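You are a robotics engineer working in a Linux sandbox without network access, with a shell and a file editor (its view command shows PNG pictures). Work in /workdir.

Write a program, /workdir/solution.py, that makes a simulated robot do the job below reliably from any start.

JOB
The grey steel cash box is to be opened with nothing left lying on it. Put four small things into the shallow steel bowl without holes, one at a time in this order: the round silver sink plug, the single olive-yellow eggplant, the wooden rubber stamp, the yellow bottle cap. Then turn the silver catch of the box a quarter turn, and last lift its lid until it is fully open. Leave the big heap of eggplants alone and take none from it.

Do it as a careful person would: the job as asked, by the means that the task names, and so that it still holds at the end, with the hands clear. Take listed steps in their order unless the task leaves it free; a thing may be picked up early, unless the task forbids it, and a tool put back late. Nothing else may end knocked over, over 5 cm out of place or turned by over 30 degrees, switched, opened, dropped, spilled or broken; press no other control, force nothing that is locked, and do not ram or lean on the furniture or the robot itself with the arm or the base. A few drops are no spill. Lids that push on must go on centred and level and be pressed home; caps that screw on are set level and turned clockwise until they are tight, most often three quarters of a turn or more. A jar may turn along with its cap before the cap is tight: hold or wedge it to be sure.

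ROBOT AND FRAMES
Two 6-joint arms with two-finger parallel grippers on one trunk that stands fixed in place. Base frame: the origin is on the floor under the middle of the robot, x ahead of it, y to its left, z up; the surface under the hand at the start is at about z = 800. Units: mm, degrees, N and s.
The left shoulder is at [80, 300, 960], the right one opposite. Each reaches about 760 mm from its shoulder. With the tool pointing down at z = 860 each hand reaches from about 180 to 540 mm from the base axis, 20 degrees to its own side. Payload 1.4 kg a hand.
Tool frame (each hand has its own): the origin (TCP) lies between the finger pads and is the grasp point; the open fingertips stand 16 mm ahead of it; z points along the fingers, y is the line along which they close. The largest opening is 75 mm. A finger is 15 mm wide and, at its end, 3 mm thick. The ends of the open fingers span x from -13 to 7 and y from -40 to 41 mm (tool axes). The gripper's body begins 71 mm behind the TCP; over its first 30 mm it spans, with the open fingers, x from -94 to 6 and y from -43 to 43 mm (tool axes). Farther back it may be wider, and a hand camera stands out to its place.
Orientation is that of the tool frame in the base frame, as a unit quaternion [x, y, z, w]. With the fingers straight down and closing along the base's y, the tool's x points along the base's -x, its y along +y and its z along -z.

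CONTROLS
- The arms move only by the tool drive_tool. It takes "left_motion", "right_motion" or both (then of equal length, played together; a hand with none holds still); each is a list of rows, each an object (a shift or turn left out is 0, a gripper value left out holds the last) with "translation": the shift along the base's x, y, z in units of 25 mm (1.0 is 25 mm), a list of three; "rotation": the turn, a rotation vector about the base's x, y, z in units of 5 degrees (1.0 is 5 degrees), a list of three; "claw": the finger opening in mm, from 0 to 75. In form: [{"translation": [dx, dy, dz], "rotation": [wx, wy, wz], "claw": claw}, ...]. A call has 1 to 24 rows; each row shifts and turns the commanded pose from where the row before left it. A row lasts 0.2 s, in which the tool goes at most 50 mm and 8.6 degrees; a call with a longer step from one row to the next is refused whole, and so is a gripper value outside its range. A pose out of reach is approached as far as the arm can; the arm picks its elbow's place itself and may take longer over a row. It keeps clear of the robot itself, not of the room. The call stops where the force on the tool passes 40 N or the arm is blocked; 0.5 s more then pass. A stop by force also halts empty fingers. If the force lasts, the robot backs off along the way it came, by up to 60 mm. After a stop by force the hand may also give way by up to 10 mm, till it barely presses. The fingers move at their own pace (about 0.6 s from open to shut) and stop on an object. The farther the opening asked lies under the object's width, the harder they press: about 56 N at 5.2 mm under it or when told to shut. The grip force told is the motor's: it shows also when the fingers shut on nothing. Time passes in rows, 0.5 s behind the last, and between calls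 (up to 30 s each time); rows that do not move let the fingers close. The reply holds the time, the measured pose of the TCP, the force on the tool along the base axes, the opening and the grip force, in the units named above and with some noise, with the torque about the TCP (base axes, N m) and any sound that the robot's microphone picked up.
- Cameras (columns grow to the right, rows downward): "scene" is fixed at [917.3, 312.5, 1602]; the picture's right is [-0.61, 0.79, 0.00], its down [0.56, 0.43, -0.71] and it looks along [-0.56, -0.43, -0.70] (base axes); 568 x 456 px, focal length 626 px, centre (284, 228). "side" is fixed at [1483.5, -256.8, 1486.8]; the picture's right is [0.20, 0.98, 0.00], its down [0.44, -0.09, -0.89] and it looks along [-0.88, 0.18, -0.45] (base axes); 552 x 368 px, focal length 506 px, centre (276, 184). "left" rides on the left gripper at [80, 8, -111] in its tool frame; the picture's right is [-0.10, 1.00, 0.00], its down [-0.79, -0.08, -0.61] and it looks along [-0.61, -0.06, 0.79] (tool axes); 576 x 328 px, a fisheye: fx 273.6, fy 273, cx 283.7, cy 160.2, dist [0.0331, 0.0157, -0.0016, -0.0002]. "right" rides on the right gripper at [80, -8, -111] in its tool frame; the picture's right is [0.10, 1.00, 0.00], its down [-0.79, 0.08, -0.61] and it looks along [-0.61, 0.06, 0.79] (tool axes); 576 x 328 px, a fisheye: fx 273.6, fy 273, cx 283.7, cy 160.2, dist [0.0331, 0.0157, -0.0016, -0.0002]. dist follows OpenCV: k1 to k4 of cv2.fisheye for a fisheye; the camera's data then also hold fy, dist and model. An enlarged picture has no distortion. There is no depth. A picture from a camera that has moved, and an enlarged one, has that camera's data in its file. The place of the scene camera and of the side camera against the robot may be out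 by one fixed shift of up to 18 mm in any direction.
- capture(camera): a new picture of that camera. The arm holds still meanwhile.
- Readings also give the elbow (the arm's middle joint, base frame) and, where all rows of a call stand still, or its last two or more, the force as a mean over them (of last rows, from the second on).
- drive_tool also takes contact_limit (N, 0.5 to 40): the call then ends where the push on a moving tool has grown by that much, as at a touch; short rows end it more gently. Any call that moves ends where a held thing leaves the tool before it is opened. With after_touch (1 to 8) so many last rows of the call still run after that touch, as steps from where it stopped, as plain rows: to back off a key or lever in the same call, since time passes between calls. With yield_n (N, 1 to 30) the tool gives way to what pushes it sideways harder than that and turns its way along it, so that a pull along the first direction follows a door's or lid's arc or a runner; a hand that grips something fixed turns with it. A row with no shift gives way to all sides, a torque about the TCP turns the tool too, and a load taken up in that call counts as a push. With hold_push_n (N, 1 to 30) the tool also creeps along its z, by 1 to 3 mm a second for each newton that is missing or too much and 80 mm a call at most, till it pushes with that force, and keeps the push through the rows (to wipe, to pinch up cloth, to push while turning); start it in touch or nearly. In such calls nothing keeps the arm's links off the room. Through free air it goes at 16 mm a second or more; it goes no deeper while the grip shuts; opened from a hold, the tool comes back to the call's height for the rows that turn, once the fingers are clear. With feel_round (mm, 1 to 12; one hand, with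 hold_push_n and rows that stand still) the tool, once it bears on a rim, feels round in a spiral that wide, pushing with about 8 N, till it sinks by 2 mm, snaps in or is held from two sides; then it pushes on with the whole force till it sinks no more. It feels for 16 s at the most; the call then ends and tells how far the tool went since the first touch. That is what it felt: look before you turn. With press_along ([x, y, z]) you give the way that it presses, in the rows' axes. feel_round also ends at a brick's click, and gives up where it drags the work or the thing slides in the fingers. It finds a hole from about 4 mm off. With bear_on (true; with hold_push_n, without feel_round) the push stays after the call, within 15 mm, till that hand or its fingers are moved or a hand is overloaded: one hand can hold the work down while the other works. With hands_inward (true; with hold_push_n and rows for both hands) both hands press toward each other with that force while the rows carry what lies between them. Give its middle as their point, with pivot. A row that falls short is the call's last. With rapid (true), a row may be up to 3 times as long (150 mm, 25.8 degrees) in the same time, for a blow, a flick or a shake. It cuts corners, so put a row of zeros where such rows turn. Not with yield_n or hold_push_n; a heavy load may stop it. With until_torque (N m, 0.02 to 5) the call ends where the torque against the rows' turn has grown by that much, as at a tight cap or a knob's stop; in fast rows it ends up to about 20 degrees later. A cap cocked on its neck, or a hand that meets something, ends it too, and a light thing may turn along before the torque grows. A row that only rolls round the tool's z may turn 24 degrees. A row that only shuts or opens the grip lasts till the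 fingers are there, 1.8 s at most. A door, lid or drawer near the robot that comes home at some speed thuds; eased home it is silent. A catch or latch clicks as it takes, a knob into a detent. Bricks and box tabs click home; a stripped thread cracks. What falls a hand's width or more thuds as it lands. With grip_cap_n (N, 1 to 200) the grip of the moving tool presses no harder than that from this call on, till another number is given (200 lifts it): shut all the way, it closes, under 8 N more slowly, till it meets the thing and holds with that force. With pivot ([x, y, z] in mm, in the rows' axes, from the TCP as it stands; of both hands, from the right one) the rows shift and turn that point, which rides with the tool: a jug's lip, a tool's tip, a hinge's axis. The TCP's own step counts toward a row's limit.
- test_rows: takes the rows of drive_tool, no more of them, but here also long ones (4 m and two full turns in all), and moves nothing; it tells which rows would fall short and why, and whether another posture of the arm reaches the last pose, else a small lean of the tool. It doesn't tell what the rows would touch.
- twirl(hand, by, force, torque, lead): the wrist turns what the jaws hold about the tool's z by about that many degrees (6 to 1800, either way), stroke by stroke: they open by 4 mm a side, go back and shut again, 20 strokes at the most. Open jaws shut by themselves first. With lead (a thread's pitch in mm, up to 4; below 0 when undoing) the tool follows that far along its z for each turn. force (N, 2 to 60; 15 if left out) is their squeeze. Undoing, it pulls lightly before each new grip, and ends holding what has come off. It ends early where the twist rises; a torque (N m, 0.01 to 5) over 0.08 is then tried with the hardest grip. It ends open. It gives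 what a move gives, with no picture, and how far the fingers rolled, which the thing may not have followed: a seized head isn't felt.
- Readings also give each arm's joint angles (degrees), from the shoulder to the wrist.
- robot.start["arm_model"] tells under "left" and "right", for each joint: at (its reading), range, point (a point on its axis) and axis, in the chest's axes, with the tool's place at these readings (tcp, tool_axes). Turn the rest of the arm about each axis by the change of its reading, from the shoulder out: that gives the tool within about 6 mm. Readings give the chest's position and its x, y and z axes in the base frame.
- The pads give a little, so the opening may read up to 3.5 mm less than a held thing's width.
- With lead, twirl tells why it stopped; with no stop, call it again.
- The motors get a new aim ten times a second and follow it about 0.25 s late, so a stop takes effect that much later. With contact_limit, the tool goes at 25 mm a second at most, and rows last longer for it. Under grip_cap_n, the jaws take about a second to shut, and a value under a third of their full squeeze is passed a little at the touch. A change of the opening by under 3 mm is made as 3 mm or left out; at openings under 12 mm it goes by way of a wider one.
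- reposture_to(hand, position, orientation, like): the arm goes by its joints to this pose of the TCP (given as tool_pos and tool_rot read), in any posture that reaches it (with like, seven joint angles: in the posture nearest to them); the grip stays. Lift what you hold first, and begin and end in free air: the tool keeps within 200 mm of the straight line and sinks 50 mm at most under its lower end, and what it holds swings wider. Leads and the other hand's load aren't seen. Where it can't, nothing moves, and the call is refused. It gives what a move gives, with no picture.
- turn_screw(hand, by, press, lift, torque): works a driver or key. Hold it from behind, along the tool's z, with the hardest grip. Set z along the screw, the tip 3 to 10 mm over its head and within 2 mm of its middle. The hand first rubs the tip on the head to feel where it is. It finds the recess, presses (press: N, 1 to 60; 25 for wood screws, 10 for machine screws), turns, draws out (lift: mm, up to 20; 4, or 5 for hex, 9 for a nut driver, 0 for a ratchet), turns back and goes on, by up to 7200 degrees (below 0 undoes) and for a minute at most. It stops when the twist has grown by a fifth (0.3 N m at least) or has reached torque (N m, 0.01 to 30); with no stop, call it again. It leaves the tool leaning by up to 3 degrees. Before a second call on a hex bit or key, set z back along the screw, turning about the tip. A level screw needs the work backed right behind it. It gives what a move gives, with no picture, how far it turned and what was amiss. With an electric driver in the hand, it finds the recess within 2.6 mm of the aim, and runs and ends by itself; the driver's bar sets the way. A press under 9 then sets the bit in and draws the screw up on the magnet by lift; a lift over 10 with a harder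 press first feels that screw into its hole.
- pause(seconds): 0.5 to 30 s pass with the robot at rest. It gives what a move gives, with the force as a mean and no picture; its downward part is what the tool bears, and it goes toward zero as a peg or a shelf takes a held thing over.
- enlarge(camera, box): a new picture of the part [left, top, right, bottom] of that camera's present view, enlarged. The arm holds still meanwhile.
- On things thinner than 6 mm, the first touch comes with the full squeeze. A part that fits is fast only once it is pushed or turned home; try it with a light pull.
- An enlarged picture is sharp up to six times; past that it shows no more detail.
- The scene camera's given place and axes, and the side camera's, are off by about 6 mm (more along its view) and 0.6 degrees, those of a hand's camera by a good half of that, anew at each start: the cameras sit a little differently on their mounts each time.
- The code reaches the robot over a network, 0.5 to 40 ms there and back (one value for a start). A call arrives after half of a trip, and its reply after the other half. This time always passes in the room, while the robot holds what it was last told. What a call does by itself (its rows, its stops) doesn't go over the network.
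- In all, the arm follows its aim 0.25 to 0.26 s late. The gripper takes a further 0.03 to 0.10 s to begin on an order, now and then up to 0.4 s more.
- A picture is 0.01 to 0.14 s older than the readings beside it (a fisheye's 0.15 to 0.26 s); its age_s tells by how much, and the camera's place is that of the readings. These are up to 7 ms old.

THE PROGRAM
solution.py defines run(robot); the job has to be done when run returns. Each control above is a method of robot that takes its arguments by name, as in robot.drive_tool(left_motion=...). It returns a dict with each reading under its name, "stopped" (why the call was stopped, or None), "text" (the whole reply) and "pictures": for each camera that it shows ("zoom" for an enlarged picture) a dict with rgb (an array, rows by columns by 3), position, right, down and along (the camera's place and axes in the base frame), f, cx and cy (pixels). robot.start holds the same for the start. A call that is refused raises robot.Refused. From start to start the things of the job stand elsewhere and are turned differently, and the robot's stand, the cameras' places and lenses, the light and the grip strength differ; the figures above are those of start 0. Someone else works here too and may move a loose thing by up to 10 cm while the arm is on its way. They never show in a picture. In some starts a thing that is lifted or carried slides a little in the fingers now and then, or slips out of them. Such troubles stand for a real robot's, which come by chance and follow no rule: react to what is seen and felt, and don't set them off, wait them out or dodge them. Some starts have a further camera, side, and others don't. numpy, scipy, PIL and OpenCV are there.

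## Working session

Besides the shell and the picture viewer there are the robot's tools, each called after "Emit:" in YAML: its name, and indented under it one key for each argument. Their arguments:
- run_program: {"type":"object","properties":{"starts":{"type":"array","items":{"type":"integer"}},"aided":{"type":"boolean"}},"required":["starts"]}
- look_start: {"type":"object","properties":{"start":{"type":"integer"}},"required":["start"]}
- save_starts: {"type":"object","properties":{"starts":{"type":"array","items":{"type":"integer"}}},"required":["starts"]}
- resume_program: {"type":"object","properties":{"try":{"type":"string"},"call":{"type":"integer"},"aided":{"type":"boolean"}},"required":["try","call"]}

Start 0 reads:
t: 0.0
left_tool_pos: [396.7, 299.9, 884.4]
left_tool_rot: [0.004, 1.0, 0.003, -0.001]
left_contact_force: [-0.4, -1.3, 0.6]
left_moment: [-0.01, -0.02, -0.02]
left_width: 74.9
left_grip_force: 0.0
left_joint angles: [0.2, 26.8, 0.0, 93.3, 60.0, 90.3, -0.3]
left_elbow: [198.9, 299.0, 1195.9]
right_tool_pos: [394.2, -299.7, 884.4]
right_tool_rot: [-0.004, 1.0, -0.004, -0.006]
right_contact_force: [-0.8, -0.4, -0.9]
right_moment: [-0.01, 0.02, 0.0]
right_width: 74.9
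right_grip_force: 0.1
right_joint angles: [0.3, 26.9, 0.0, 93.3, 60.5, 90.4, -0.2]
right_elbow: [199.0, -299.0, 1195.8]
chest position: [0.1, -0.1, 960.0]
chest axes: [[1.0, 0.0, 0.0], [0.0, 1.0, 0.0], [0.0, 0.0, 1.0]]
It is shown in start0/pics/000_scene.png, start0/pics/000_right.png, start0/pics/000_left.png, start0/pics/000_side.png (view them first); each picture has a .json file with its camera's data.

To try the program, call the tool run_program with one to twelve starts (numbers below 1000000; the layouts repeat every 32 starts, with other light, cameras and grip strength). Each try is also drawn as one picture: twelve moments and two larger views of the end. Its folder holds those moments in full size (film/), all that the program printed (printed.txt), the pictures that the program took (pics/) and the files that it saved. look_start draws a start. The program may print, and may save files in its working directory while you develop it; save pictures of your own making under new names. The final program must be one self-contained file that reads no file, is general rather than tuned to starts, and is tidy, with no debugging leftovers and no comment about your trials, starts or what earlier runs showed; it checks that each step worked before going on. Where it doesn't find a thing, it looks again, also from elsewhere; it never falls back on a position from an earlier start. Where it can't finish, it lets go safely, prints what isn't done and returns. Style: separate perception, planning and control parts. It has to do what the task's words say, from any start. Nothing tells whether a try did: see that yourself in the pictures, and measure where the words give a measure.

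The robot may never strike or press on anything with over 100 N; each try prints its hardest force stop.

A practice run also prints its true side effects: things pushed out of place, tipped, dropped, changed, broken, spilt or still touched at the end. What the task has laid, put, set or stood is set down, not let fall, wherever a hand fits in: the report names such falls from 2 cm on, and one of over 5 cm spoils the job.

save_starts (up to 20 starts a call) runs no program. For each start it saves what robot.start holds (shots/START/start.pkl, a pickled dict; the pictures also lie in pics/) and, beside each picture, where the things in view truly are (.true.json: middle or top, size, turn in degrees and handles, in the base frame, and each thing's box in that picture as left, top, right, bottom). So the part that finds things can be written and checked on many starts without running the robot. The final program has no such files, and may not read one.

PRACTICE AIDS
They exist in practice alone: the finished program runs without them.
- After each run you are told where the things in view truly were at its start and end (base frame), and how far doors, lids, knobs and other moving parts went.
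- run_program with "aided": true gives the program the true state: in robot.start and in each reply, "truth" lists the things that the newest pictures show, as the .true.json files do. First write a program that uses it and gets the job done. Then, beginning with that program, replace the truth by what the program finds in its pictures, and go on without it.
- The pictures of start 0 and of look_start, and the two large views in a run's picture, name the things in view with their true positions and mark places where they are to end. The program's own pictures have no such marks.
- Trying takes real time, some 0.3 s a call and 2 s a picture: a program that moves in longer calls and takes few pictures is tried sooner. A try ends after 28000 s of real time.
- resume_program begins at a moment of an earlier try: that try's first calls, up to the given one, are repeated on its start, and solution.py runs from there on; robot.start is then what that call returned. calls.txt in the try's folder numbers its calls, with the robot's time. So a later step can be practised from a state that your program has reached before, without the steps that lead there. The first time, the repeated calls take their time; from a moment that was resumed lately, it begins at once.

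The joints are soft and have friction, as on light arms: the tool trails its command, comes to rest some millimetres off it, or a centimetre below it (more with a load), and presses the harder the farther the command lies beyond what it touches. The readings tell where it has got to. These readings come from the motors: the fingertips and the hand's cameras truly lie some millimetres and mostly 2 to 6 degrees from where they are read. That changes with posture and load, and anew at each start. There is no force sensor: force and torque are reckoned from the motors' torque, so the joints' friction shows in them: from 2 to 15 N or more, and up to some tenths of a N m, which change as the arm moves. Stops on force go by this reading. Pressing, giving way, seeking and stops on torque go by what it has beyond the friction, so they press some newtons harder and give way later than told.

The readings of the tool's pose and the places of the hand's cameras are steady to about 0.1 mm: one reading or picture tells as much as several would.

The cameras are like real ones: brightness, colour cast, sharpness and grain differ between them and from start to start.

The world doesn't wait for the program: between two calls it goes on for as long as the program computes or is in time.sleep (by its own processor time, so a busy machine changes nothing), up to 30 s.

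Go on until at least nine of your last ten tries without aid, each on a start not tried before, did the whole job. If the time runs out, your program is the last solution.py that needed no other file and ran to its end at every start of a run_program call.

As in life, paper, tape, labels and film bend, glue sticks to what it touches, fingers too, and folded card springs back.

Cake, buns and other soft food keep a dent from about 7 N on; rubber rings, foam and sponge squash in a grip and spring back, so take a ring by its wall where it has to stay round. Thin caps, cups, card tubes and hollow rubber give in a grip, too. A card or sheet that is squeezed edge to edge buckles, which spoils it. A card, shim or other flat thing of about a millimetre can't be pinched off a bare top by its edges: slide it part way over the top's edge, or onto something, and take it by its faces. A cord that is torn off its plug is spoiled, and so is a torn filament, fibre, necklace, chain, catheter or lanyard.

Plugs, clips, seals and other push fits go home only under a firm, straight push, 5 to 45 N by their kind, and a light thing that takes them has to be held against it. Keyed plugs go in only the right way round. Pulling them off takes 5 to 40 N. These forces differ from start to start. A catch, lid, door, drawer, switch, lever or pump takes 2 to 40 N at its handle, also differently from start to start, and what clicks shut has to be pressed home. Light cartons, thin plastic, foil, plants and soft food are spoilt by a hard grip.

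```bash
cd /workdir; ls -laR . | head -50; for f in start0/pics/*.json; do echo $f; cat $f; echo; done; nproc; free -g; python3 -c "import cv2, scipy, numpy, PIL; print(cv2.__version__, scipy.__version__, numpy.__version__, PIL.__version__)"; python3 --version; pip list 2>/dev/null
```

```text
.:
total 16
drwxr-xr-x  4 agent agent 4096 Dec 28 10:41 .
drwxr-xr-x 22 root  root  4096 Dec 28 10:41 ..
drwxr-xr-x  2 agent agent 4096 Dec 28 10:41 pics
drwxr-xr-x  3 agent agent 4096 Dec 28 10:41 start0

./pics:
total 8
drwxr-xr-x 2 agent agent 4096 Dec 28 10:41 .
drwxr-xr-x 4 agent agent 4096 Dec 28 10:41 ..

./start0:
total 12
drwxr-xr-x 3 agent agent 4096 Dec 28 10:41 .
drwxr-xr-x 4 agent agent 4096 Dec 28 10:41 ..
drwxr-xr-x 2 agent agent 4096 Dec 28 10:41 pics

./start0/pics:
total 1244
drwxr-xr-x 2 agent agent   4096 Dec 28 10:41 .
drwxr-xr-x 3 agent agent   4096 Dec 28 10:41 ..
-rw-r--r-- 1 agent agent    273 Jan  1  1970 000_left.json
-rw-r--r-- 1 agent agent 237211 Jan  1  1970 000_left.png
-rw-r--r-- 1 agent agent    271 Jan  1  1970 000_right.json
-rw-r--r-- 1 agent agent 301912 Jan  1  1970 000_right.png
-rw-r--r-- 1 agent agent    196 Jan  1  1970 000_scene.json
-rw-r--r-- 1 agent agent 403900 Jan  1  1970 000_scene.png
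-rw-r--r-- 1 agent agent    197 Jan  1  1970 000_side.json
-rw-r--r-- 1 agent agent 301592 Jan  1  1970 000_side.png
start0/pics/000_left.json
{"position": [316.7, 307.7, 996.5], "right": [0.1071, 0.9942, 0.0053], "down": [0.7879, -0.0881, 0.6094], "along": [0.6064, -0.0611, -0.7929], "f": 273.6, "cx": 283.7, "cy": 160.2, "fy": 273.0, "dist": [0.0331, 0.0157, -0.0016, -0.0002], "model": "fisheye", "age_s": 0.201}
start0/pics/000_right.json
{"position": [314.5, -307.6, 995.6], "right": [-0.1056, 0.9944, -0.006], "down": [0.7943, 0.088, 0.6011], "along": [0.5982, 0.0588, -0.7991], "f": 273.6, "cx": 283.7, "cy": 160.2, "fy": 273.0, "dist": [0.0331, 0.0157, -0.0016, -0.0002], "model": "fisheye", "age_s": 0.21}
start0/pics/000_scene.json
{"position": [917.3, 312.5, 1602.0], "right": [-0.6074, 0.7944, 0.0], "down": [0.5599, 0.4281, -0.7094], "along": [-0.5636, -0.4308, -0.7048], "f": 626.4, "cx": 284.0, "cy": 228.0, "age_s": 0.031}
start0/pics/000_side.json
{"position": [1483.5, -256.8, 1486.8], "right": [0.2018, 0.9794, 0.0], "down": [0.4371, -0.0901, -0.8949], "along": [-0.8765, 0.1806, -0.4462], "f": 505.5, "cx": 276.0, "cy": 184.0, "age_s": 0.046}
2
               total        used        free      shared  buff/cache   available
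Mem:               3           0           3           0           0           3
Swap:              0           0           0
4.12.0 1.16.1 2.3.5 12.3.0
Python 3.13.15
```

View /workdir/start0/pics/000_scene.png

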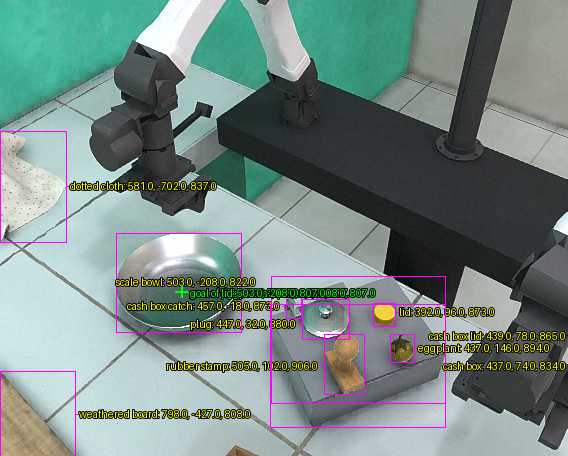

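View /workdir/start0/pics/000_right.png

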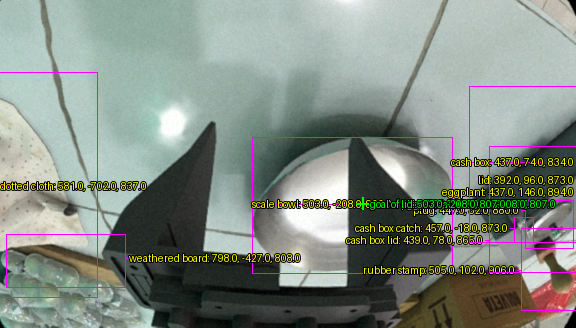

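View /workdir/start0/pics/000_left.png

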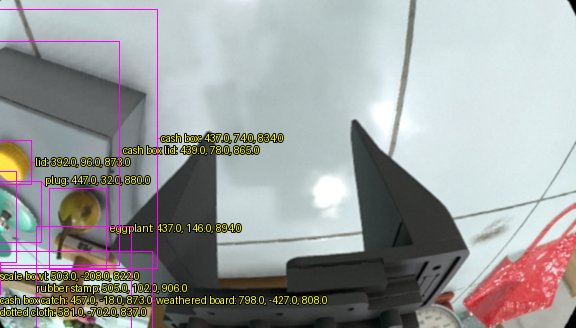

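View /workdir/start0/pics/000_side.png

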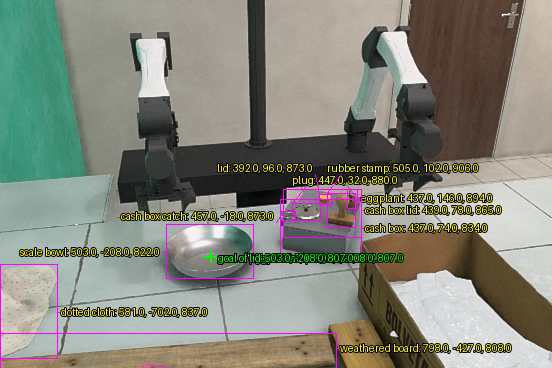

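Emit:
save_starts:
  starts: [0,1,2,3,4,5,6,7,8,9,10,11,12,13,14,15,16,17,18,19]

```text
shots/0: start.pkl, pics/000_scene.true.json, pics/000_right.true.json, pics/000_left.true.json, pics/000_side.true.json
shots/1: start.pkl, pics/000_scene.true.json, pics/000_right.true.json, pics/000_left.true.json, pics/000_side.true.json
shots/2: start.pkl, pics/000_scene.true.json, pics/000_right.true.json, pics/000_left.true.json, pics/000_side.true.json
shots/3: start.pkl, pics/000_scene.true.json, pics/000_right.true.json, pics/000_left.true.json, pics/000_side.true.json
shots/4: start.pkl, pics/000_scene.true.json, pics/000_right.true.json, pics/000_left.true.json, pics/000_side.true.json
shots/5: start.pkl, pics/000_scene.true.json, pics/000_right.true.json, pics/000_left.true.json, pics/000_side.true.json
shots/6: start.pkl, pics/000_scene.true.json, pics/000_right.true.json, pics/000_left.true.json, pics/000_side.true.json
shots/7: start.pkl, pics/000_scene.true.json, pics/000_right.true.json, pics/000_left.true.json, pics/000_side.true.json
shots/8: start.pkl, pics/000_scene.true.json, pics/000_right.true.json, pics/000_left.true.json, pics/000_side.true.json
shots/9: start.pkl, pics/000_scene.true.json, pics/000_right.true.json, pics/000_left.true.json, pics/000_side.true.json
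shots/10: start.pkl, pics/000_scene.true.json, pics/000_right.true.json, pics/000_left.true.json, pics/000_side.true.json
shots/11: start.pkl, pics/000_scene.true.json, pics/000_right.true.json, pics/000_left.true.json, pics/000_side.true.json
shots/12: start.pkl, pics/000_scene.true.json, pics/000_right.true.json, pics/000_left.true.json, pics/000_side.true.json
shots/13: start.pkl, pics/000_scene.true.json, pics/000_right.true.json, pics/000_left.true.json, pics/000_side.true.json
shots/14: start.pkl, pics/000_scene.true.json, pics/000_right.true.json, pics/000_left.true.json, pics/000_side.true.json
shots/15: start.pkl, pics/000_scene.true.json, pics/000_right.true.json, pics/000_left.true.json, pics/000_side.true.json
shots/16: start.pkl, pics/000_scene.true.json, pics/000_right.true.json, pics/000_left.true.json, pics/000_side.true.json
shots/17: start.pkl, pics/000_scene.true.json, pics/000_right.true.json, pics/000_left.true.json, pics/000_side.true.json
shots/18: start.pkl, pics/000_scene.true.json, pics/000_right.true.json, pics/000_left.true.json, pics/000_side.true.json
shots/19: start.pkl, pics/000_scene.true.json, pics/000_right.true.json, pics/000_left.true.json, pics/000_side.true.json
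```

```bash
cd /workdir; ls -R shots/0; cat shots/0/pics/000_scene.true.json; echo; cat shots/0/pics/000_side.true.json; echo; python3 -c "
import pickle
d=pickle.load(open('shots/0/start.pkl','rb'))
for k,v in d.items():
    if k=='pictures':
        for c,p in v.items(): print(c,{a:(b.shape if a=='rgb' else b) for a,b in p.items()})
    else: print(k,repr(v))
"
```

```text
shots/0:
pics
start.pkl

shots/0/pics:
000_left.json
000_left.png
000_left.true.json
000_right.json
000_right.png
000_right.true.json
000_scene.json
000_scene.png
000_scene.true.json
000_side.json
000_side.png
000_side.true.json
{"time_s": 0.0, "things": [{"name": "plug", "centre": [447.0, 32.0, 880.0], "size": [68.0, 68.0, 27.0], "yaw": -90.0, "tilt": 0, "foot_top_z": [867.0, 894.0], "handles": [[447.0, 32.0, 889.0]], "box": [302, 299, 349, 339]}, {"name": "scale bowl", "centre": [503.0, -208.0, 822.0], "size": [196.0, 191.0, 43.0], "yaw": -152.0, "tilt": 0, "foot_top_z": [800.0, 843.0], "box": [116, 233, 241, 332]}, {"name": "eggplant", "centre": [437.0, 146.0, 894.0], "size": [32.0, 31.0, 56.0], "yaw": -121.0, "tilt": 14, "foot_top_z": [861.0, 926.0], "box": [390, 334, 414, 362]}, {"name": "rubber stamp", "centre": [505.0, 102.0, 906.0], "size": [62.0, 32.0, 78.0], "yaw": -120.0, "tilt": 0, "foot_top_z": [867.0, 945.0], "handles": [[505.0, 102.0, 928.0]], "box": [324, 334, 364, 394]}, {"name": "lid", "centre": [392.0, 96.0, 873.0], "size": [32.0, 32.0, 13.0], "yaw": -90.0, "tilt": 0, "foot_top_z": [867.0, 880.0], "box": [373, 303, 395, 326]}, {"name": "cash box catch", "centre": [457.0, -18.0, 873.0], "moves": "turns", "axis": [0.0, 0.0, 1.0], "pivot": [453.0, -25.0, 869.0], "now": 0.0, "shut_open": [0.0, 90.0], "box": [286, 293, 301, 318]}, {"name": "cash box lid", "centre": [439.0, 78.0, 865.0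], "moves": "turns", "axis": [-0.87, 0.5, 0.0], "pivot": [478.0, 146.0, 863.0], "now": -0.0, "shut_open": [0.0, 100.0], "box": [271, 276, 445, 403]}, {"name": "cash box", "centre": [437.0, 74.0, 834.0], "size": [169.0, 200.0, 67.0], "yaw": -120.0, "tilt": 0, "foot_top_z": [800.0, 867.0], "box": [270, 304, 445, 427]}, {"name": "weathered board", "centre": [798.0, -427.0, 808.0], "size": [815.0, 75.0, 16.0], "yaw": -95.0, "tilt": 0, "foot_top_z": [800.0, 816.0], "box": [0, 371, 75, 456]}, {"name": "dotted cloth", "centre": [581.0, -702.0, 837.0], "corners": [[708.0, -560.0, 801.0], [446.0, -572.0, 801.0], [461.0, -817.0, 801.0], [708.0, -837.0, 801.0]], "top_z": 919.0, "own_corners": [[446.0, -572.0, 801.0], [461.0, -817.0, 801.0], [708.0, -837.0, 801.0], [708.0, -560.0, 801.0]], "lies_open": 0.55, "box": [0, 131, 66, 242]}]}
{"time_s": 0.0, "things": [{"name": "plug", "centre": [447.0, 32.0, 880.0], "size": [68.0, 68.0, 27.0], "yaw": -90.0, "tilt": 0, "foot_top_z": [867.0, 894.0], "handles": [[447.0, 32.0, 889.0]], "box": [292, 203, 320, 220]}, {"name": "scale bowl", "centre": [503.0, -208.0, 822.0], "size": [196.0, 191.0, 43.0], "yaw": -152.0, "tilt": 0, "foot_top_z": [800.0, 843.0], "box": [166, 224, 253, 278]}, {"name": "eggplant", "centre": [437.0, 146.0, 894.0], "size": [32.0, 31.0, 56.0], "yaw": -121.0, "tilt": 14, "foot_top_z": [861.0, 926.0], "box": [347, 189, 357, 208]}, {"name": "rubber stamp", "centre": [505.0, 102.0, 906.0], "size": [62.0, 32.0, 78.0], "yaw": -120.0, "tilt": 0, "foot_top_z": [867.0, 945.0], "handles": [[505.0, 102.0, 928.0]], "box": [327, 193, 355, 227]}, {"name": "lid", "centre": [392.0, 96.0, 873.0], "size": [32.0, 32.0, 13.0], "yaw": -90.0, "tilt": 0, "foot_top_z": [867.0, 880.0], "box": [319, 194, 331, 204]}, {"name": "cash box catch", "centre":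 [457.0, -18.0, 873.0], "moves": "turns", "axis": [0.0, 0.0, 1.0], "pivot": [453.0, -25.0, 869.0], "now": 0.0, "shut_open": [0.0, 90.0], "box": [280, 211, 295, 220]}, {"name": "cash box lid", "centre": [439.0, 78.0, 865.0], "moves": "turns", "axis": [-0.87, 0.5, 0.0], "pivot": [478.0, 146.0, 863.0], "now": -0.0, "shut_open": [0.0, 100.0], "box": [283, 189, 361, 237]}, {"name": "cash box", "centre": [437.0, 74.0, 834.0], "size": [169.0, 200.0, 67.0], "yaw": -120.0, "tilt": 0, "foot_top_z": [800.0, 867.0], "box": [280, 199, 361, 260]}, {"name": "weathered board", "centre": [798.0, -427.0, 808.0], "size": [815.0, 75.0, 16.0], "yaw": -95.0, "tilt": 0, "foot_top_z": [800.0, 816.0], "box": [0, 333, 336, 368]}, {"name": "dotted cloth", "centre": [581.0, -702.0, 837.0], "corners": [[708.0, -560.0, 801.0], [446.0, -572.0, 801.0], [461.0, -817.0, 801.0], [708.0, -837.0, 801.0]], "top_z": 919.0, "own_corners": [[446.0, -572.0, 801.0], [461.0, -817.0, 801.0], [708.0, -837.0, 801.0], [708.0, -560.0, 801.0]], "lies_open": 0.55, "box": [0, 264, 57, 358]}]}
stopped None
text 't: 0.0\nleft_tool_pos: [396.7, 299.9, 884.4]\nleft_tool_rot: [0.004, 1.0, 0.003, -0.001]\nleft_contact_force: [-0.4, -1.3, 0.6]\nleft_moment: [-0.01, -0.02, -0.02]\nleft_width: 74.9\nleft_grip_force: 0.0\nleft_joint angles: [0.2, 26.8, 0.0, 93.3, 60.0, 90.3, -0.3]\nleft_elbow: [198.9, 299.0, 1195.9]\nright_tool_pos: [394.2, -299.7, 884.4]\nright_tool_rot: [-0.004, 1.0, -0.004, -0.006]\nright_contact_force: [-0.8, -0.4, -0.9]\nright_moment: [-0.01, 0.02, 0.0]\nright_width: 74.9\nright_grip_force: 0.1\nright_joint angles: [0.3, 26.9, 0.0, 93.3, 60.5, 90.4, -0.2]\nright_elbow: [199.0, -299.0, 1195.8]\nchest position: [0.1, -0.1, 960.0]\nchest axes: [[1.0, 0.0, 0.0], [0.0, 1.0, 0.0], [0.0, 0.0, 1.0]]'
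t 0.0
left_tool_pos [396.7, 299.9, 884.4]
left_tool_rot [0.004, 1.0, 0.003, -0.001]
left_contact_force [-0.4, -1.3, 0.6]
left_moment [-0.01, -0.02, -0.02]
left_width 74.9
left_grip_force 0.0
left_joint angles [0.2, 26.8, 0.0, 93.3, 60.0, 90.3, -0.3]
left_elbow [198.9, 299.0, 1195.9]
right_tool_pos [394.2, -299.7, 884.4]
right_tool_rot [-0.004, 1.0, -0.004, -0.006]
right_contact_force [-0.8, -0.4, -0.9]
right_moment [-0.01, 0.02, 0.0]
right_width 74.9
right_grip_force 0.1
right_joint angles [0.3, 26.9, 0.0, 93.3, 60.5, 90.4, -0.2]
right_elbow [199.0, -299.0, 1195.8]
chest position [0.1, -0.1, 960.0]
chest axes [[1.0, 0.0, 0.0], [0.0, 1.0, 0.0], [0.0, 0.0, 1.0]]
scene {'position': array([ 917.3,  312.5, 1602. ]), 'right': array([-0.6074,  0.7944,  0.    ]), 'down': array([ 0.5599,  0.4281, -0.7094]), 'along': array([-0.5636, -0.4308, -0.7048]), 'f': 626.4, 'cx': 284.0, 'cy': 228.0, 'age_s': 0.031, 'rgb': (456, 568, 3)}
right {'position': array([ 314.5, -307.6,  995.6]), 'right': array([-0.1056,  0.9944, -0.006 ]), 'down': array([0.7943, 0.088 , 0.6011]), 'along': array([ 0.5982,  0.0588, -0.7991]), 'f': 273.6, 'cx': 283.7, 'cy': 160.2, 'fy': 273.0, 'dist': array([ 0.0331,  0.0157, -0.0016, -0.0002]), 'model': 'fisheye', 'age_s': 0.21, 'rgb': (328, 576, 3)}
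left {'position': array([316.7, 307.7, 996.5]), 'right': array([0.1071, 0.9942, 0.0053]), 'down': array([ 0.7879, -0.0881,  0.6094]), 'along': array([ 0.6064, -0.0611, -0.7929]), 'f': 273.6, 'cx': 283.7, 'cy': 160.2, 'fy': 273.0, 'dist': array([ 0.0331,  0.0157, -0.0016, -0.0002]), 'model': 'fisheye', 'age_s': 0.201, 'rgb': (328, 576, 3)}
side {'position': array([1483.5, -256.8, 1486.8]), 'right': array([0.2018, 0.9794, 0.    ]), 'down': array([ 0.4371, -0.0901, -0.8949]), 'along': array([-0.8765,  0.1806, -0.4462]), 'f': 505.5, 'cx': 276.0, 'cy': 184.0, 'age_s': 0.046, 'rgb': (368, 552, 3)}
arm_model {'left': {'at': [0.23, 26.84, 0.0, 93.28, 60.0, 90.33, -0.27], 'range': [[-148.0, 173.0], [-88.0, 118.0], [0.0, 0.0], [2.0, 175.0], [-88.0, 88.0], [2.0, 178.0], [-118.0, 118.0]], 'point': [[60.0, 300.0, -40.9], [80.0, 299.9, 0.0], [80.0, 299.9, 0.0], [199.2, 299.4, 235.6], [441.2, 298.5, 164.5], [480.6, 298.3, 90.4], [441.0, 298.7, 55.2]], 'axis': [[0.0, 0.0, -1.0], [0.004, 1.0, 0.0], [0.0, 0.0, 0.0], [0.004, 1.0, 0.0], [0.004, 1.0, 0.0], [1.0, -0.004, -0.0022], [0.0022, -0.0058, 1.0]], 'slides': [False, False, False, False, False, False, False], 'tcp': [396.7, 299.8, -75.7], 'tool_axes': [[-1.0, 0.0086, 0.0022], [0.0086, 0.9999, 0.0058], [-0.0022, 0.0058, -1.0]]}, 'right': {'at': [0.31, 26.85, 0.0, 93.33, 60.53, 90.39, -0.21], 'range': [[-148.0, 173.0], [-88.0, 118.0], [0.0, 0.0], [2.0, 175.0], [-88.0, 88.0], [2.0, 178.0], [-118.0, 118.0]], 'point': [[60.0, -300.0, -40.9], [80.0, -299.9, 0.0], [80.0, -299.9, 0.0], [199.2, -299.2, 235.5], [441.2, -297.9, 164.2], [479.8, -297.7, 89.7], [439.8, -298.2, 54.9]], 'axis': [[0.0, 0.0, 1.0], [-0.0055, 1.0, 0.0], [0.0, 0.0, 0.0], [-0.0055, 1.0, 0.0], [-0.0055, 1.0, 0.0], [-0.9999, -0.0055, 0.0125], [-0.0124, -0.0069, -0.9999]], 'slides':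 [False, False, False, False, False, False, False], 'tcp': [394.2, -299.5, -75.5], 'tool_axes': [[-0.9999, -0.0092, 0.0125], [-0.0093, 0.9999, -0.0068], [-0.0124, -0.0069, -0.9999]]}}
```

Emit:
save_starts:
  starts: [20,21,22,23,24,25,26,27,28,29,30,31]

```text
shots/20: start.pkl, pics/000_scene.true.json, pics/000_right.true.json, pics/000_left.true.json, pics/000_side.true.json
shots/21: start.pkl, pics/000_scene.true.json, pics/000_right.true.json, pics/000_left.true.json, pics/000_side.true.json
shots/22: start.pkl, pics/000_scene.true.json, pics/000_right.true.json, pics/000_left.true.json, pics/000_side.true.json
shots/23: start.pkl, pics/000_scene.true.json, pics/000_right.true.json, pics/000_left.true.json, pics/000_side.true.json
shots/24: start.pkl, pics/000_scene.true.json, pics/000_right.true.json, pics/000_left.true.json, pics/000_side.true.json
shots/25: start.pkl, pics/000_scene.true.json, pics/000_right.true.json, pics/000_left.true.json, pics/000_side.true.json
shots/26: start.pkl, pics/000_scene.true.json, pics/000_right.true.json, pics/000_left.true.json, pics/000_side.true.json
shots/27: start.pkl, pics/000_scene.true.json, pics/000_right.true.json, pics/000_left.true.json, pics/000_side.true.json
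shots/28: start.pkl, pics/000_scene.true.json, pics/000_right.true.json, pics/000_left.true.json, pics/000_side.true.json
shots/29: start.pkl, pics/000_scene.true.json, pics/000_right.true.json, pics/000_left.true.json, pics/000_side.true.json
shots/30: start.pkl, pics/000_scene.true.json, pics/000_right.true.json, pics/000_left.true.json, pics/000_side.true.json
shots/31: start.pkl, pics/000_scene.true.json, pics/000_right.true.json, pics/000_left.true.json, pics/000_side.true.json
```

```bash
cd /workdir; mkdir -p dev v; cat > dev/table.py <<'E'
import json,glob,pickle,numpy as np
for s in range(32):
    T={}
    for f in glob.glob(f'shots/{s}/pics/*.true.json'):
        for t in json.load(open(f))['things']: T[t['name']]=t
    d=pickle.load(open(f'shots/{s}/start.pkl','rb'))
    print('==',s,list(d['pictures']),d['left_tool_pos'],d['right_tool_pos'],d['chest position'],d['pictures']['scene']['position'],d['pictures']['scene']['f'],d['pictures']['scene']['rgb'].shape,d['pictures']['left']['rgb'].shape, d['pictures']['left']['f'])
    for n in ['cash box','scale bowl','plug','eggplant','rubber stamp','lid']:
        t=T.get(n)
        if t: print('  ',n,t['centre'],t['size'],t['yaw'],t['tilt'],t['foot_top_z'])
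    for n in ['cash box catch','cash box lid']:
        t=T.get(n)
        if t: print('  ',n,t['centre'],t['axis'],t['pivot'],t['shut_open'],t['now'])
    print('   other',[(n,t['centre']) for n,t in T.items() if n not in ['cash box','scale bowl','plug','eggplant','rubber stamp','lid','cash box catch','cash box lid']])
E
python3 dev/table.py | head -170
```

```text
== 0 ['scene', 'right', 'left', 'side'] [396.7, 299.9, 884.4] [394.2, -299.7, 884.4] [0.1, -0.1, 960.0] [ 917.3  312.5 1602. ] 626.4 (456, 568, 3) (328, 576, 3) 273.6
   cash box [437.0, 74.0, 834.0] [169.0, 200.0, 67.0] -120.0 0 [800.0, 867.0]
   scale bowl [503.0, -208.0, 822.0] [196.0, 191.0, 43.0] -152.0 0 [800.0, 843.0]
   plug [447.0, 32.0, 880.0] [68.0, 68.0, 27.0] -90.0 0 [867.0, 894.0]
   eggplant [437.0, 146.0, 894.0] [32.0, 31.0, 56.0] -121.0 14 [861.0, 926.0]
   rubber stamp [505.0, 102.0, 906.0] [62.0, 32.0, 78.0] -120.0 0 [867.0, 945.0]
   lid [392.0, 96.0, 873.0] [32.0, 32.0, 13.0] -90.0 0 [867.0, 880.0]
   cash box catch [457.0, -18.0, 873.0] [0.0, 0.0, 1.0] [453.0, -25.0, 869.0] [0.0, 90.0] 0.0
   cash box lid [439.0, 78.0, 865.0] [-0.87, 0.5, 0.0] [478.0, 146.0, 863.0] [0.0, 100.0] -0.0
   other [('weathered board', [798.0, -427.0, 808.0]), ('dotted cloth', [581.0, -702.0, 837.0])]
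== 1 ['scene', 'right', 'left', 'side'] [396.7, 299.6, 885.8] [397.6, -302.8, 884.7] [0.1, -0.1, 959.9] [ 880.9  578.5 1468. ] 626.4 (456, 568, 3) (328, 576, 3) 273.6
   cash box [487.0, 24.0, 834.0] [169.0, 200.0, 67.0] -120.0 0 [800.0, 867.0]
   scale bowl [575.0, -255.0, 822.0] [196.0, 191.0, 43.0] -145.0 0 [800.0, 843.0]
   plug [461.0, -22.0, 880.0] [68.0, 68.0, 27.0] -1.0 0 [867.0, 894.0]
   eggplant [487.0, 96.0, 894.0] [32.0, 31.0, 56.0] -121.0 14 [861.0, 926.0]
   rubber stamp [555.0, 52.0, 906.0] [62.0, 32.0, 78.0] -120.0 0 [867.0, 945.0]
   lid [442.0, 46.0, 873.0] [32.0, 32.0, 13.0] -90.0 0 [867.0, 880.0]
   cash box catch [507.0, -68.0, 873.0] [0.0, 0.0, 1.0] [503.0, -75.0, 869.0] [0.0, 90.0] 0.0
   cash box lid [489.0, 28.0, 865.0] [-0.87, 0.5, 0.0] [528.0, 96.0, 863.0] [0.0, 100.0] -0.0
   other []
== 2 ['scene', 'right', 'left', 'side'] [394.3, 298.3, 891.8] [393.8, -299.9, 884.3] [0.1, 0.1, 959.9] [ 852.9  404.  1612.2] 626.4 (456, 568, 3) (328, 576, 3) 273.6
   cash box [487.0, 74.0, 834.0] [169.0, 200.0, 67.0] -120.0 0 [800.0, 867.0]
   scale bowl [565.0, -188.0, 822.0] [196.0, 191.0, 43.0] 8.0 0 [800.0, 843.0]
   plug [497.0, 32.0, 880.0] [68.0, 68.0, 27.0] -90.0 0 [867.0, 894.0]
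   eggplant [487.0, 146.0, 894.0] [32.0, 31.0, 56.0] -121.0 14 [861.0, 926.0]
   rubber stamp [555.0, 102.0, 906.0] [62.0, 32.0, 78.0] -120.0 0 [867.0, 945.0]
   lid [442.0, 96.0, 873.0] [32.0, 32.0, 13.0] -90.0 0 [867.0, 880.0]
   cash box catch [507.0, -18.0, 873.0] [0.0, 0.0, 1.0] [503.0, -25.0, 869.0] [0.0, 90.0] 0.0
   cash box lid [489.0, 78.0, 865.0] [-0.87, 0.5, 0.0] [528.0, 146.0, 863.0] [0.0, 100.0] -0.0
   other []
== 3 ['scene', 'right', 'left', 'side'] [398.5, 303.0, 885.3] [397.3, -299.9, 884.5] [0.1, -0.1, 960.1] [ 148.5  390.4 1678.4] 626.4 (456, 568, 3) (328, 576, 3) 273.6
   cash box [487.0, 24.0, 834.0] [169.0, 200.0, 67.0] -120.0 0 [800.0, 867.0]
   scale bowl [520.0, -232.0, 822.0] [196.0, 191.0, 43.0] -89.0 0 [800.0, 843.0]
   plug [497.0, -18.0, 880.0] [68.0, 68.0, 27.0] -90.0 0 [867.0, 894.0]
   eggplant [487.0, 96.0, 894.0] [32.0, 31.0, 56.0] -121.0 14 [861.0, 926.0]
   rubber stamp [555.0, 52.0, 906.0] [62.0, 32.0, 78.0] -120.0 0 [867.0, 945.0]
   lid [442.0, 46.0, 873.0] [32.0, 32.0, 13.0] -90.0 0 [867.0, 880.0]
   cash box catch [507.0, -68.0, 873.0] [0.0, 0.0, 1.0] [503.0, -75.0, 869.0] [0.0, 90.0] 0.0
   cash box lid [489.0, 28.0, 865.0] [-0.87, 0.5, 0.0] [528.0, 96.0, 863.0] [0.0, 100.0] -0.0
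   other []
== 4 ['scene', 'right', 'left', 'side'] [397.1, 298.2, 885.8] [397.6, -302.6, 884.8] [0.0, -0.1, 960.1] [ 689.2  427.2 1678.5] 626.4 (456, 568, 3) (328, 576, 3) 273.6
   cash box [437.0, 74.0, 834.0] [169.0, 200.0, 67.0] -120.0 0 [800.0, 867.0]
   scale bowl [542.0, -191.0, 822.0] [196.0, 191.0, 43.0] 11.0 0 [800.0, 843.0]
   plug [447.0, 32.0, 880.0] [68.0, 68.0, 27.0] -90.0 0 [867.0, 894.0]
   eggplant [437.0, 146.0, 894.0] [32.0, 31.0, 56.0] -121.0 14 [861.0, 926.0]
   rubber stamp [505.0, 102.0, 906.0] [62.0, 32.0, 78.0] -120.0 0 [867.0, 945.0]
   lid [392.0, 96.0, 873.0] [32.0, 32.0, 13.0] -90.0 0 [867.0, 880.0]
   cash box catch [457.0, -18.0, 873.0] [0.0, 0.0, 1.0] [453.0, -25.0, 869.0] [0.0, 90.0] 0.0
   cash box lid [439.0, 78.0, 865.0] [-0.87, 0.5, 0.0] [478.0, 146.0, 863.0] [0.0, 100.0] -0.0
   other [('weathered board', [798.0, -427.0, 808.0]), ('dotted cloth', [581.0, -702.0, 837.0])]
== 5 ['scene', 'right', 'left', 'side'] [399.1, 299.8, 885.8] [397.0, -299.5, 884.4] [-0.2, -0.1, 959.9] [ 823.8 -552.2 1553.1] 457.2 (456, 568, 3) (328, 576, 3) 273.6
   cash box [487.0, 74.0, 834.0] [169.0, 200.0, 67.0] -120.0 0 [800.0, 867.0]
   scale bowl [589.0, -222.0, 822.0] [196.0, 191.0, 43.0] -175.0 0 [800.0, 843.0]
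   plug [497.0, 32.0, 880.0] [68.0, 68.0, 27.0] -90.0 0 [867.0, 894.0]
   eggplant [487.0, 146.0, 894.0] [32.0, 31.0, 56.0] -121.0 14 [861.0, 926.0]
   rubber stamp [555.0, 102.0, 906.0] [62.0, 32.0, 78.0] -120.0 0 [867.0, 945.0]
   lid [442.0, 96.0, 873.0] [32.0, 32.0, 13.0] -90.0 0 [867.0, 880.0]
   cash box catch [507.0, -18.0, 873.0] [0.0, 0.0, 1.0] [503.0, -25.0, 869.0] [0.0, 90.0] 0.0
   cash box lid [489.0, 78.0, 865.0] [-0.87, 0.5, 0.0] [528.0, 146.0, 863.0] [0.0, 100.0] -0.0
   other []
== 6 ['scene', 'right', 'left', 'side'] [397.5, 299.9, 887.9] [395.6, -299.5, 885.9] [0.0, -0.1, 960.0] [ 906.1  434.7 1613.5] 626.4 (456, 568, 3) (328, 576, 3) 273.6
   cash box [487.0, 74.0, 834.0] [169.0, 200.0, 67.0] -120.0 0 [800.0, 867.0]
   scale bowl [621.0, -222.0, 822.0] [196.0, 191.0, 43.0] 15.0 0 [800.0, 843.0]
   plug [497.0, 32.0, 880.0] [68.0, 68.0, 27.0] -90.0 0 [867.0, 894.0]
   eggplant [487.0, 146.0, 894.0] [32.0, 31.0, 56.0] -121.0 14 [861.0, 926.0]
   rubber stamp [555.0, 102.0, 906.0] [62.0, 32.0, 78.0] -120.0 0 [867.0, 945.0]
   lid [442.0, 96.0, 873.0] [32.0, 32.0, 13.0] -90.0 0 [867.0, 880.0]
   cash box catch [507.0, -18.0, 873.0] [0.0, 0.0, 1.0] [503.0, -25.0, 869.0] [0.0, 90.0] 0.0
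   cash box lid [489.0, 78.0, 865.0] [-0.87, 0.5, 0.0] [528.0, 146.0, 863.0] [0.0, 100.0] -0.0
   other []
== 7 ['scene', 'right', 'left', 'side'] [398.1, 297.4, 885.2] [396.8, -300.8, 884.5] [0.0, 0.1, 959.9] [ 997.2 -354.  1407.9] 543.9 (456, 568, 3) (328, 576, 3) 273.6
   cash box [387.0, 24.0, 834.0] [169.0, 200.0, 67.0] -120.0 0 [800.0, 867.0]
   scale bowl [453.0, -220.0, 822.0] [196.0, 191.0, 43.0] -85.0 0 [800.0, 843.0]
   plug [397.0, -18.0, 880.0] [68.0, 68.0, 27.0] -90.0 0 [867.0, 894.0]
   eggplant [387.0, 96.0, 894.0] [32.0, 31.0, 56.0] -121.0 14 [861.0, 926.0]
   rubber stamp [455.0, 52.0, 906.0] [62.0, 32.0, 78.0] -120.0 0 [867.0, 945.0]
   lid [342.0, 46.0, 873.0] [32.0, 32.0, 13.0] -90.0 0 [867.0, 880.0]
   cash box catch [407.0, -68.0, 873.0] [0.0, 0.0, 1.0] [403.0, -75.0, 869.0] [0.0, 90.0] 0.0
   cash box lid [389.0, 28.0, 865.0] [-0.87, 0.5, 0.0] [428.0, 96.0, 863.0] [0.0, 100.0] -0.0
   other [('weathered board', [748.0, -477.0, 808.0]), ('clear bag', [810.0, 150.0, 860.0]), ('cardboard box', [816.0, 153.0, 868.0])]
== 8 ['scene', 'right', 'left', 'side'] [397.9, 298.8, 885.4] [394.4, -300.0, 884.2] [0.0, 0.0, 960.0] [ 973.7 -333.1 1480. ] 525.5 (456, 568, 3) (328, 576, 3) 273.6
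   cash box [437.0, 74.0, 834.0] [169.0, 200.0, 67.0] -120.0 0 [800.0, 867.0]
   scale bowl [465.0, -218.0, 822.0] [196.0, 191.0, 43.0] 95.0 0 [800.0, 843.0]
   plug [447.0, 32.0, 880.0] [68.0, 68.0, 27.0] -90.0 0 [867.0, 894.0]
   eggplant [437.0, 146.0, 894.0] [32.0, 31.0, 56.0] -121.0 14 [861.0, 926.0]
   rubber stamp [505.0, 102.0, 906.0] [62.0, 32.0, 78.0] -120.0 0 [867.0, 945.0]
   lid [392.0, 96.0, 873.0] [32.0, 32.0, 13.0] -90.0 0 [867.0, 880.0]
   cash box catch [457.0, -18.0, 873.0] [0.0, 0.0, 1.0] [453.0, -25.0, 869.0] [0.0, 90.0] 0.0
   cash box lid [439.0, 78.0, 865.0] [-0.87, 0.5, 0.0] [478.0, 146.0, 863.0] [0.0, 100.0] -0.0
   other [('weathered board', [798.0, -427.0, 808.0]), ('dotted cloth', [581.0, -702.0, 837.0])]
== 9 ['scene', 'right', 'left', 'side'] [398.0, 299.9, 885.2] [398.4, -299.3, 884.5] [-0.0, -0.0, 960.1] [ 797.6  500.2 1537.2] 626.4 (456, 568, 3) (328, 576, 3) 273.6
   cash box [387.0, 74.0, 834.0] [169.0, 200.0, 67.0] -120.0 0 [800.0, 867.0]
   scale bowl [486.0, -210.0, 822.0] [196.0, 191.0, 43.0] -18.0 0 [800.0, 843.0]
   plug [397.0, 32.0, 880.0] [68.0, 68.0, 27.0] -90.0 0 [867.0, 894.0]
   eggplant [387.0, 146.0, 894.0] [32.0, 31.0, 56.0] -121.0 14 [861.0, 926.0]
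   rubber stamp [455.0, 102.0, 906.0] [62.0, 32.0, 78.0] -120.0 0 [867.0, 945.0]
   lid [342.0, 96.0, 873.0] [32.0, 32.0, 13.0] -90.0 0 [867.0, 880.0]
   cash box catch [407.0, -18.0, 873.0] [0.0, 0.0, 1.0] [403.0, -25.0, 869.0] [0.0, 90.0] 0.0
   cash box lid [389.0, 78.0, 865.0] [-0.87, 0.5, 0.0] [428.0, 146.0, 863.0] [0.0, 100.0] -0.0
   other [('weathered board', [748.0, -427.0, 808.0]), ('dotted cloth', [531.0, -702.0, 837.0]), ('cardboard box', [816.0, 203.0, 868.0])]
== 10 ['scene', 'right', 'left', 'side'] [398.5, 297.5, 885.8] [398.0, -303.1, 884.9] [-0.1, -0.0, 960.1] [1163.   552.3 1769.5] 626.4 (456, 568, 3) (328, 576, 3) 273.6
   cash box [437.0, 74.0, 834.0] [169.0, 200.0, 67.0] -120.0 0 [800.0, 867.0]
   scale bowl [571.0, -189.0, 822.0] [196.0, 191.0, 43.0] 173.0 0 [800.0, 843.0]
   plug [447.0, 32.0, 880.0] [68.0, 68.0, 27.0] -90.0 0 [867.0, 894.0]
   eggplant [437.0, 146.0, 894.0] [32.0, 31.0, 56.0] -121.0 14 [861.0, 926.0]
   rubber stamp [505.0, 102.0, 906.0] [62.0, 32.0, 78.0] -120.0 0 [867.0, 945.0]
   lid [392.0, 96.0, 873.0] [32.0, 32.0, 13.0] -90.0 0 [867.0, 880.0]
   cash box catch [457.0, -18.0, 873.0] [0.0, 0.0, 1.0] [453.0, -25.0, 869.0] [0.0, 90.0] 0.0
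   cash box lid [439.0, 78.0, 865.0] [-0.87, 0.5, 0.0] [478.0, 146.0, 863.0] [0.0, 100.0] -0.0
   other [('weathered board', [798.0, -427.0, 808.0]), ('dotted cloth', [581.0, -702.0, 837.0])]
== 11 ['scene', 'right', 'left', 'side'] [397.5, 298.2, 885.6] [398.7, -300.6, 885.1] [0.1, -0.1, 959.9] [ 810.4  279.  1684.4] 626.4 (456, 568, 3) (328, 576, 3) 273.6
   cash box [437.0, 74.0, 834.0] [169.0, 200.0, 67.0] -120.0 0 [800.0, 867.0]
   scale bowl [507.0, -193.0, 822.0] [196.0, 191.0, 43.0] -109.0 0 [800.0, 843.0]
   plug [447.0, 32.0, 880.0] [68.0, 68.0, 27.0] -90.0 0 [867.0, 894.0]
   eggplant [437.0, 146.0, 894.0] [32.0, 31.0, 56.0] -121.0 14 [861.0, 926.0]
   rubber stamp [505.0, 102.0, 906.0] [62.0, 32.0, 78.0] -120.0 0 [867.0, 945.0]
   lid [392.0, 96.0, 873.0] [32.0, 32.0, 13.0] -90.0 0 [867.0, 880.0]
   cash box catch [457.0, -18.0, 873.0] [0.0, 0.0, 1.0] [453.0, -25.0, 869.0] [0.0, 90.0] 0.0
   cash box lid [439.0, 78.0, 865.0] [-0.87, 0.5, 0.0] [478.0, 146.0, 863.0] [0.0, 100.0] -0.0
   other [('weathered board', [798.0, -427.0, 808.0]), ('dotted cloth', [581.0, -702.0, 837.0])]
== 12 ['scene', 'right', 'left', 'side'] [396.5, 300.5, 885.2] [397.3, -300.5, 884.5] [-0.1, 0.2, 959.9] [ 643.8  376.9 1674.7] 626.4 (456, 568, 3) (328, 576, 3) 273.6
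   cash box [387.0, 74.0, 834.0] [169.0, 200.0, 67.0] -120.0 0 [800.0, 867.0]
   scale bowl [423.0, -191.0, 822.0] [196.0, 191.0, 43.0] -105.0 0 [800.0, 843.0]
   plug [397.0, 32.0, 880.0] [68.0, 68.0, 27.0] -90.0 0 [867.0, 894.0]
   eggplant [387.0, 146.0, 894.0] [32.0, 31.0, 56.0] -121.0 14 [861.0, 926.0]
   rubber stamp [455.0, 102.0, 906.0] [62.0, 32.0, 78.0] -120.0 0 [867.0, 945.0]
   lid [342.0, 96.0, 873.0] [32.0, 32.0, 13.0] -90.0 0 [867.0, 880.0]
   cash box catch [407.0, -18.0, 873.0] [0.0, 0.0, 1.0] [403.0, -25.0, 869.0] [0.0, 90.0] 0.0
   cash box lid [389.0, 78.0, 865.0] [-0.87, 0.5, 0.0] [428.0, 146.0, 863.0] [0.0, 100.0] -0.0
   other [('weathered board', [748.0, -427.0, 808.0]), ('clear bag', [810.0, 200.0, 860.0]), ('dotted cloth', [531.0, -702.0, 837.0]), ('cardboard box', [816.0, 203.0, 868.0]), ('welded bag block', [825.0, 185.0, 842.0])]
== 13 ['scene', 'right', 'left', 'side'] [398.3, 300.4, 884.6] [393.9, -302.5, 884.8] [-0.1, 0.1, 959.9] [ 890.7  523.3 1466.6] 626.4 (456, 568, 3) (328, 576, 3) 273.6
   cash box [437.0, 74.0, 834.0] [169.0, 200.0, 67.0] -120.0 0 [800.0, 867.0]
   scale bowl [517.0, -204.0, 822.0] [196.0, 191.0, 43.0] 31.0 0 [800.0, 843.0]
   plug [447.0, 32.0, 880.0] [68.0, 68.0, 27.0] -90.0 0 [867.0, 894.0]
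   eggplant [437.0, 146.0, 894.0] [32.0, 31.0, 56.0] -121.0 14 [861.0, 926.0]
   rubber stamp [505.0, 102.0, 906.0] [62.0, 32.0, 78.0] -120.0 0 [867.0, 945.0]
   lid [392.0, 96.0, 873.0] [32.0, 32.0, 13.0] -90.0 0 [867.0, 880.0]
   cash box catch [457.0, -18.0, 873.0] [0.0, 0.0, 1.0] [453.0, -25.0, 869.0] [0.0, 90.0] 0.0
   cash box lid [439.0, 78.0, 865.0] [-0.87, 0.5, 0.0] [478.0, 146.0, 863.0] [0.0, 100.0] -0.0
   other [('weathered board', [798.0, -427.0, 808.0]), ('dotted cloth', [581.0, -702.0, 837.0])]
== 14 ['scene', 'right', 'left', 'side'] [397.5, 298.4, 884.3] [396.2, -300.4, 884.3] [0.1, -0.0, 960.0] [1060.9 -312.2 1547.4] 478.4 (456, 568, 3) (328, 576, 3) 273.6
   cash box [487.0, 74.0, 834.0] [169.0, 200.0, 67.0] -120.0 0 [800.0, 867.0]
   scale bowl [625.0, -213.0, 822.0] [196.0, 191.0, 43.0] 179.0 0 [800.0, 843.0]
   plug [497.0, 32.0, 880.0] [68.0, 68.0, 27.0] -90.0 0 [867.0, 894.0]
   eggplant [487.0, 146.0, 894.0] [32.0, 31.0, 56.0] -121.0 14 [861.0, 926.0]
   rubber stamp [555.0, 102.0, 906.0] [62.0, 32.0, 78.0] -120.0 0 [867.0, 945.0]
   lid [442.0, 96.0, 873.0] [32.0, 32.0, 13.0] -90.0 0 [867.0, 880.0]
   cash box catch [507.0, -18.0, 873.0] [0.0, 0.0, 1.0] [503.0, -25.0, 869.0] [0.0, 90.0] 0.0
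   cash box lid [489.0, 78.0, 865.0] [-0.87, 0.5, 0.0] [528.0, 146.0, 863.0] [0.0, 100.0] -0.0
   other []
== 15 ['scene', 'right', 'left', 'side'] [397.2, 297.9, 885.3] [393.8, -299.6, 884.7] [-0.2, -0.2, 960.2] [ 591.   450.2 1675.4] 626.4 (456, 568, 3) (328, 576, 3) 273.6
   cash box [437.0, 24.0, 834.0] [169.0, 200.0, 67.0] -120.0 0 [800.0, 867.0]
   scale bowl [502.0, -257.0, 822.0] [196.0, 191.0, 43.0] 0.0 0 [800.0, 843.0]
   plug [447.0, -18.0, 880.0] [68.0, 68.0, 27.0] -90.0 0 [867.0, 894.0]
   eggplant [437.0, 96.0, 894.0] [32.0, 31.0, 56.0] -121.0 14 [861.0, 926.0]
   rubber stamp [505.0, 52.0, 906.0] [62.0, 32.0, 78.0] -120.0 0 [867.0, 945.0]
   lid [392.0, 46.0, 873.0] [32.0, 32.0, 13.0] -90.0 0 [867.0, 880.0]
   cash box catch [457.0, -68.0, 873.0] [0.0, 0.0, 1.0] [453.0, -75.0, 869.0] [0.0, 90.0] 0.0
   cash box lid [439.0, 28.0, 865.0] [-0.87, 0.5, 0.0] [478.0, 96.0, 863.0] [0.0, 100.0] -0.0
   other [('weathered board', [798.0, -477.0, 808.0])]
== 16 ['scene', 'right', 'left', 'side'] [399.9, 300.6, 885.6] [397.9, -302.6, 884.6] [-0.0, 0.0, 960.0] [ 872.1 -469.9 1653.9] 434.4 (456, 568, 3) (328, 576, 3) 273.6
   cash box [437.0, 24.0, 834.0] [169.0, 200.0, 67.0] -120.0 0 [800.0, 867.0]
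   scale bowl [562.0, -260.0, 822.0] [196.0, 191.0, 43.0] 61.0 0 [800.0, 843.0]
   plug [447.0, -18.0, 880.0] [68.0, 68.0, 27.0] -90.0 0 [867.0, 894.0]
   eggplant [437.0, 96.0, 894.0] [32.0, 31.0, 56.0] -121.0 14 [861.0, 926.0]
   rubber stamp [505.0, 52.0, 906.0] [62.0, 32.0, 78.0] -120.0 0 [867.0, 945.0]
   lid [392.0, 46.0, 873.0] [32.0, 32.0, 13.0] -90.0 0 [867.0, 880.0]
   cash box catch [457.0, -68.0, 873.0] [0.0, 0.0, 1.0] [453.0, -75.0, 869.0] [0.0, 90.0] 0.0
   cash box lid [439.0, 28.0, 865.0] [-0.87, 0.5, 0.0] [478.0, 96.0, 863.0] [0.0, 100.0] -0.0
   other [('weathered board', [798.0, -477.0, 808.0])]Traceback (most recent call last):
  File "/workdir/dev/table.py", line 10, in <module>
    if t: print('  ',n,t['centre'],t['size'],t['yaw'],t['tilt'],t['foot_top_z'])
          ~~~~~^^^^^^^^^^^^^^^^^^^^^^^^^^^^^^^^^^^^^^^^^^^^^^^^^^^^^^^^^^^^^^^^^
BrokenPipeError: [Errno 32] Broken pipe
```

```bash
cd /workdir; cat > dev/mont.py <<'E'
import sys,cv2,numpy as np
def mont(files,out,cols=3,w=568,h=456,labels=None):
    ims=[]
    for i,f in enumerate(files):
        im=cv2.imread(f) if isinstance(f,str) else f
        if im is None: im=np.zeros((h,w,3),np.uint8)
        s=min(w/im.shape[1],h/im.shape[0])
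        im=cv2.resize(im,None,fx=s,fy=s,interpolation=cv2.INTER_AREA if s<1 else cv2.INTER_CUBIC)
        c=np.zeros((h,w,3),np.uint8); c[:im.shape[0],:im.shape[1]]=im[:h,:w]
        lab=labels[i] if labels else (f[-28:] if isinstance(f,str) else str(i))
        cv2.putText(c,str(lab),(4,16),cv2.FONT_HERSHEY_SIMPLEX,0.5,(0,0,0),3);cv2.putText(c,str(lab),(4,16),cv2.FONT_HERSHEY_SIMPLEX,0.5,(0,255,255),1)
        ims.append(c)
    while len(ims)%cols: ims.append(np.zeros((h,w,3),np.uint8))
    cv2.imwrite(out,np.vstack([np.hstack(ims[i:i+cols]) for i in range(0,len(ims),cols)]))
if __name__=='__main__':
    mont(sys.argv[5:],sys.argv[1],int(sys.argv[2]),int(sys.argv[3]),int(sys.argv[4]))
E
python3 dev/mont.py v/m0.png 3 568 456 $(for i in 0 1 2 3 4 5 6 7 8; do echo shots/$i/pics/000_scene.png; done)
```

```text
(no output)
```

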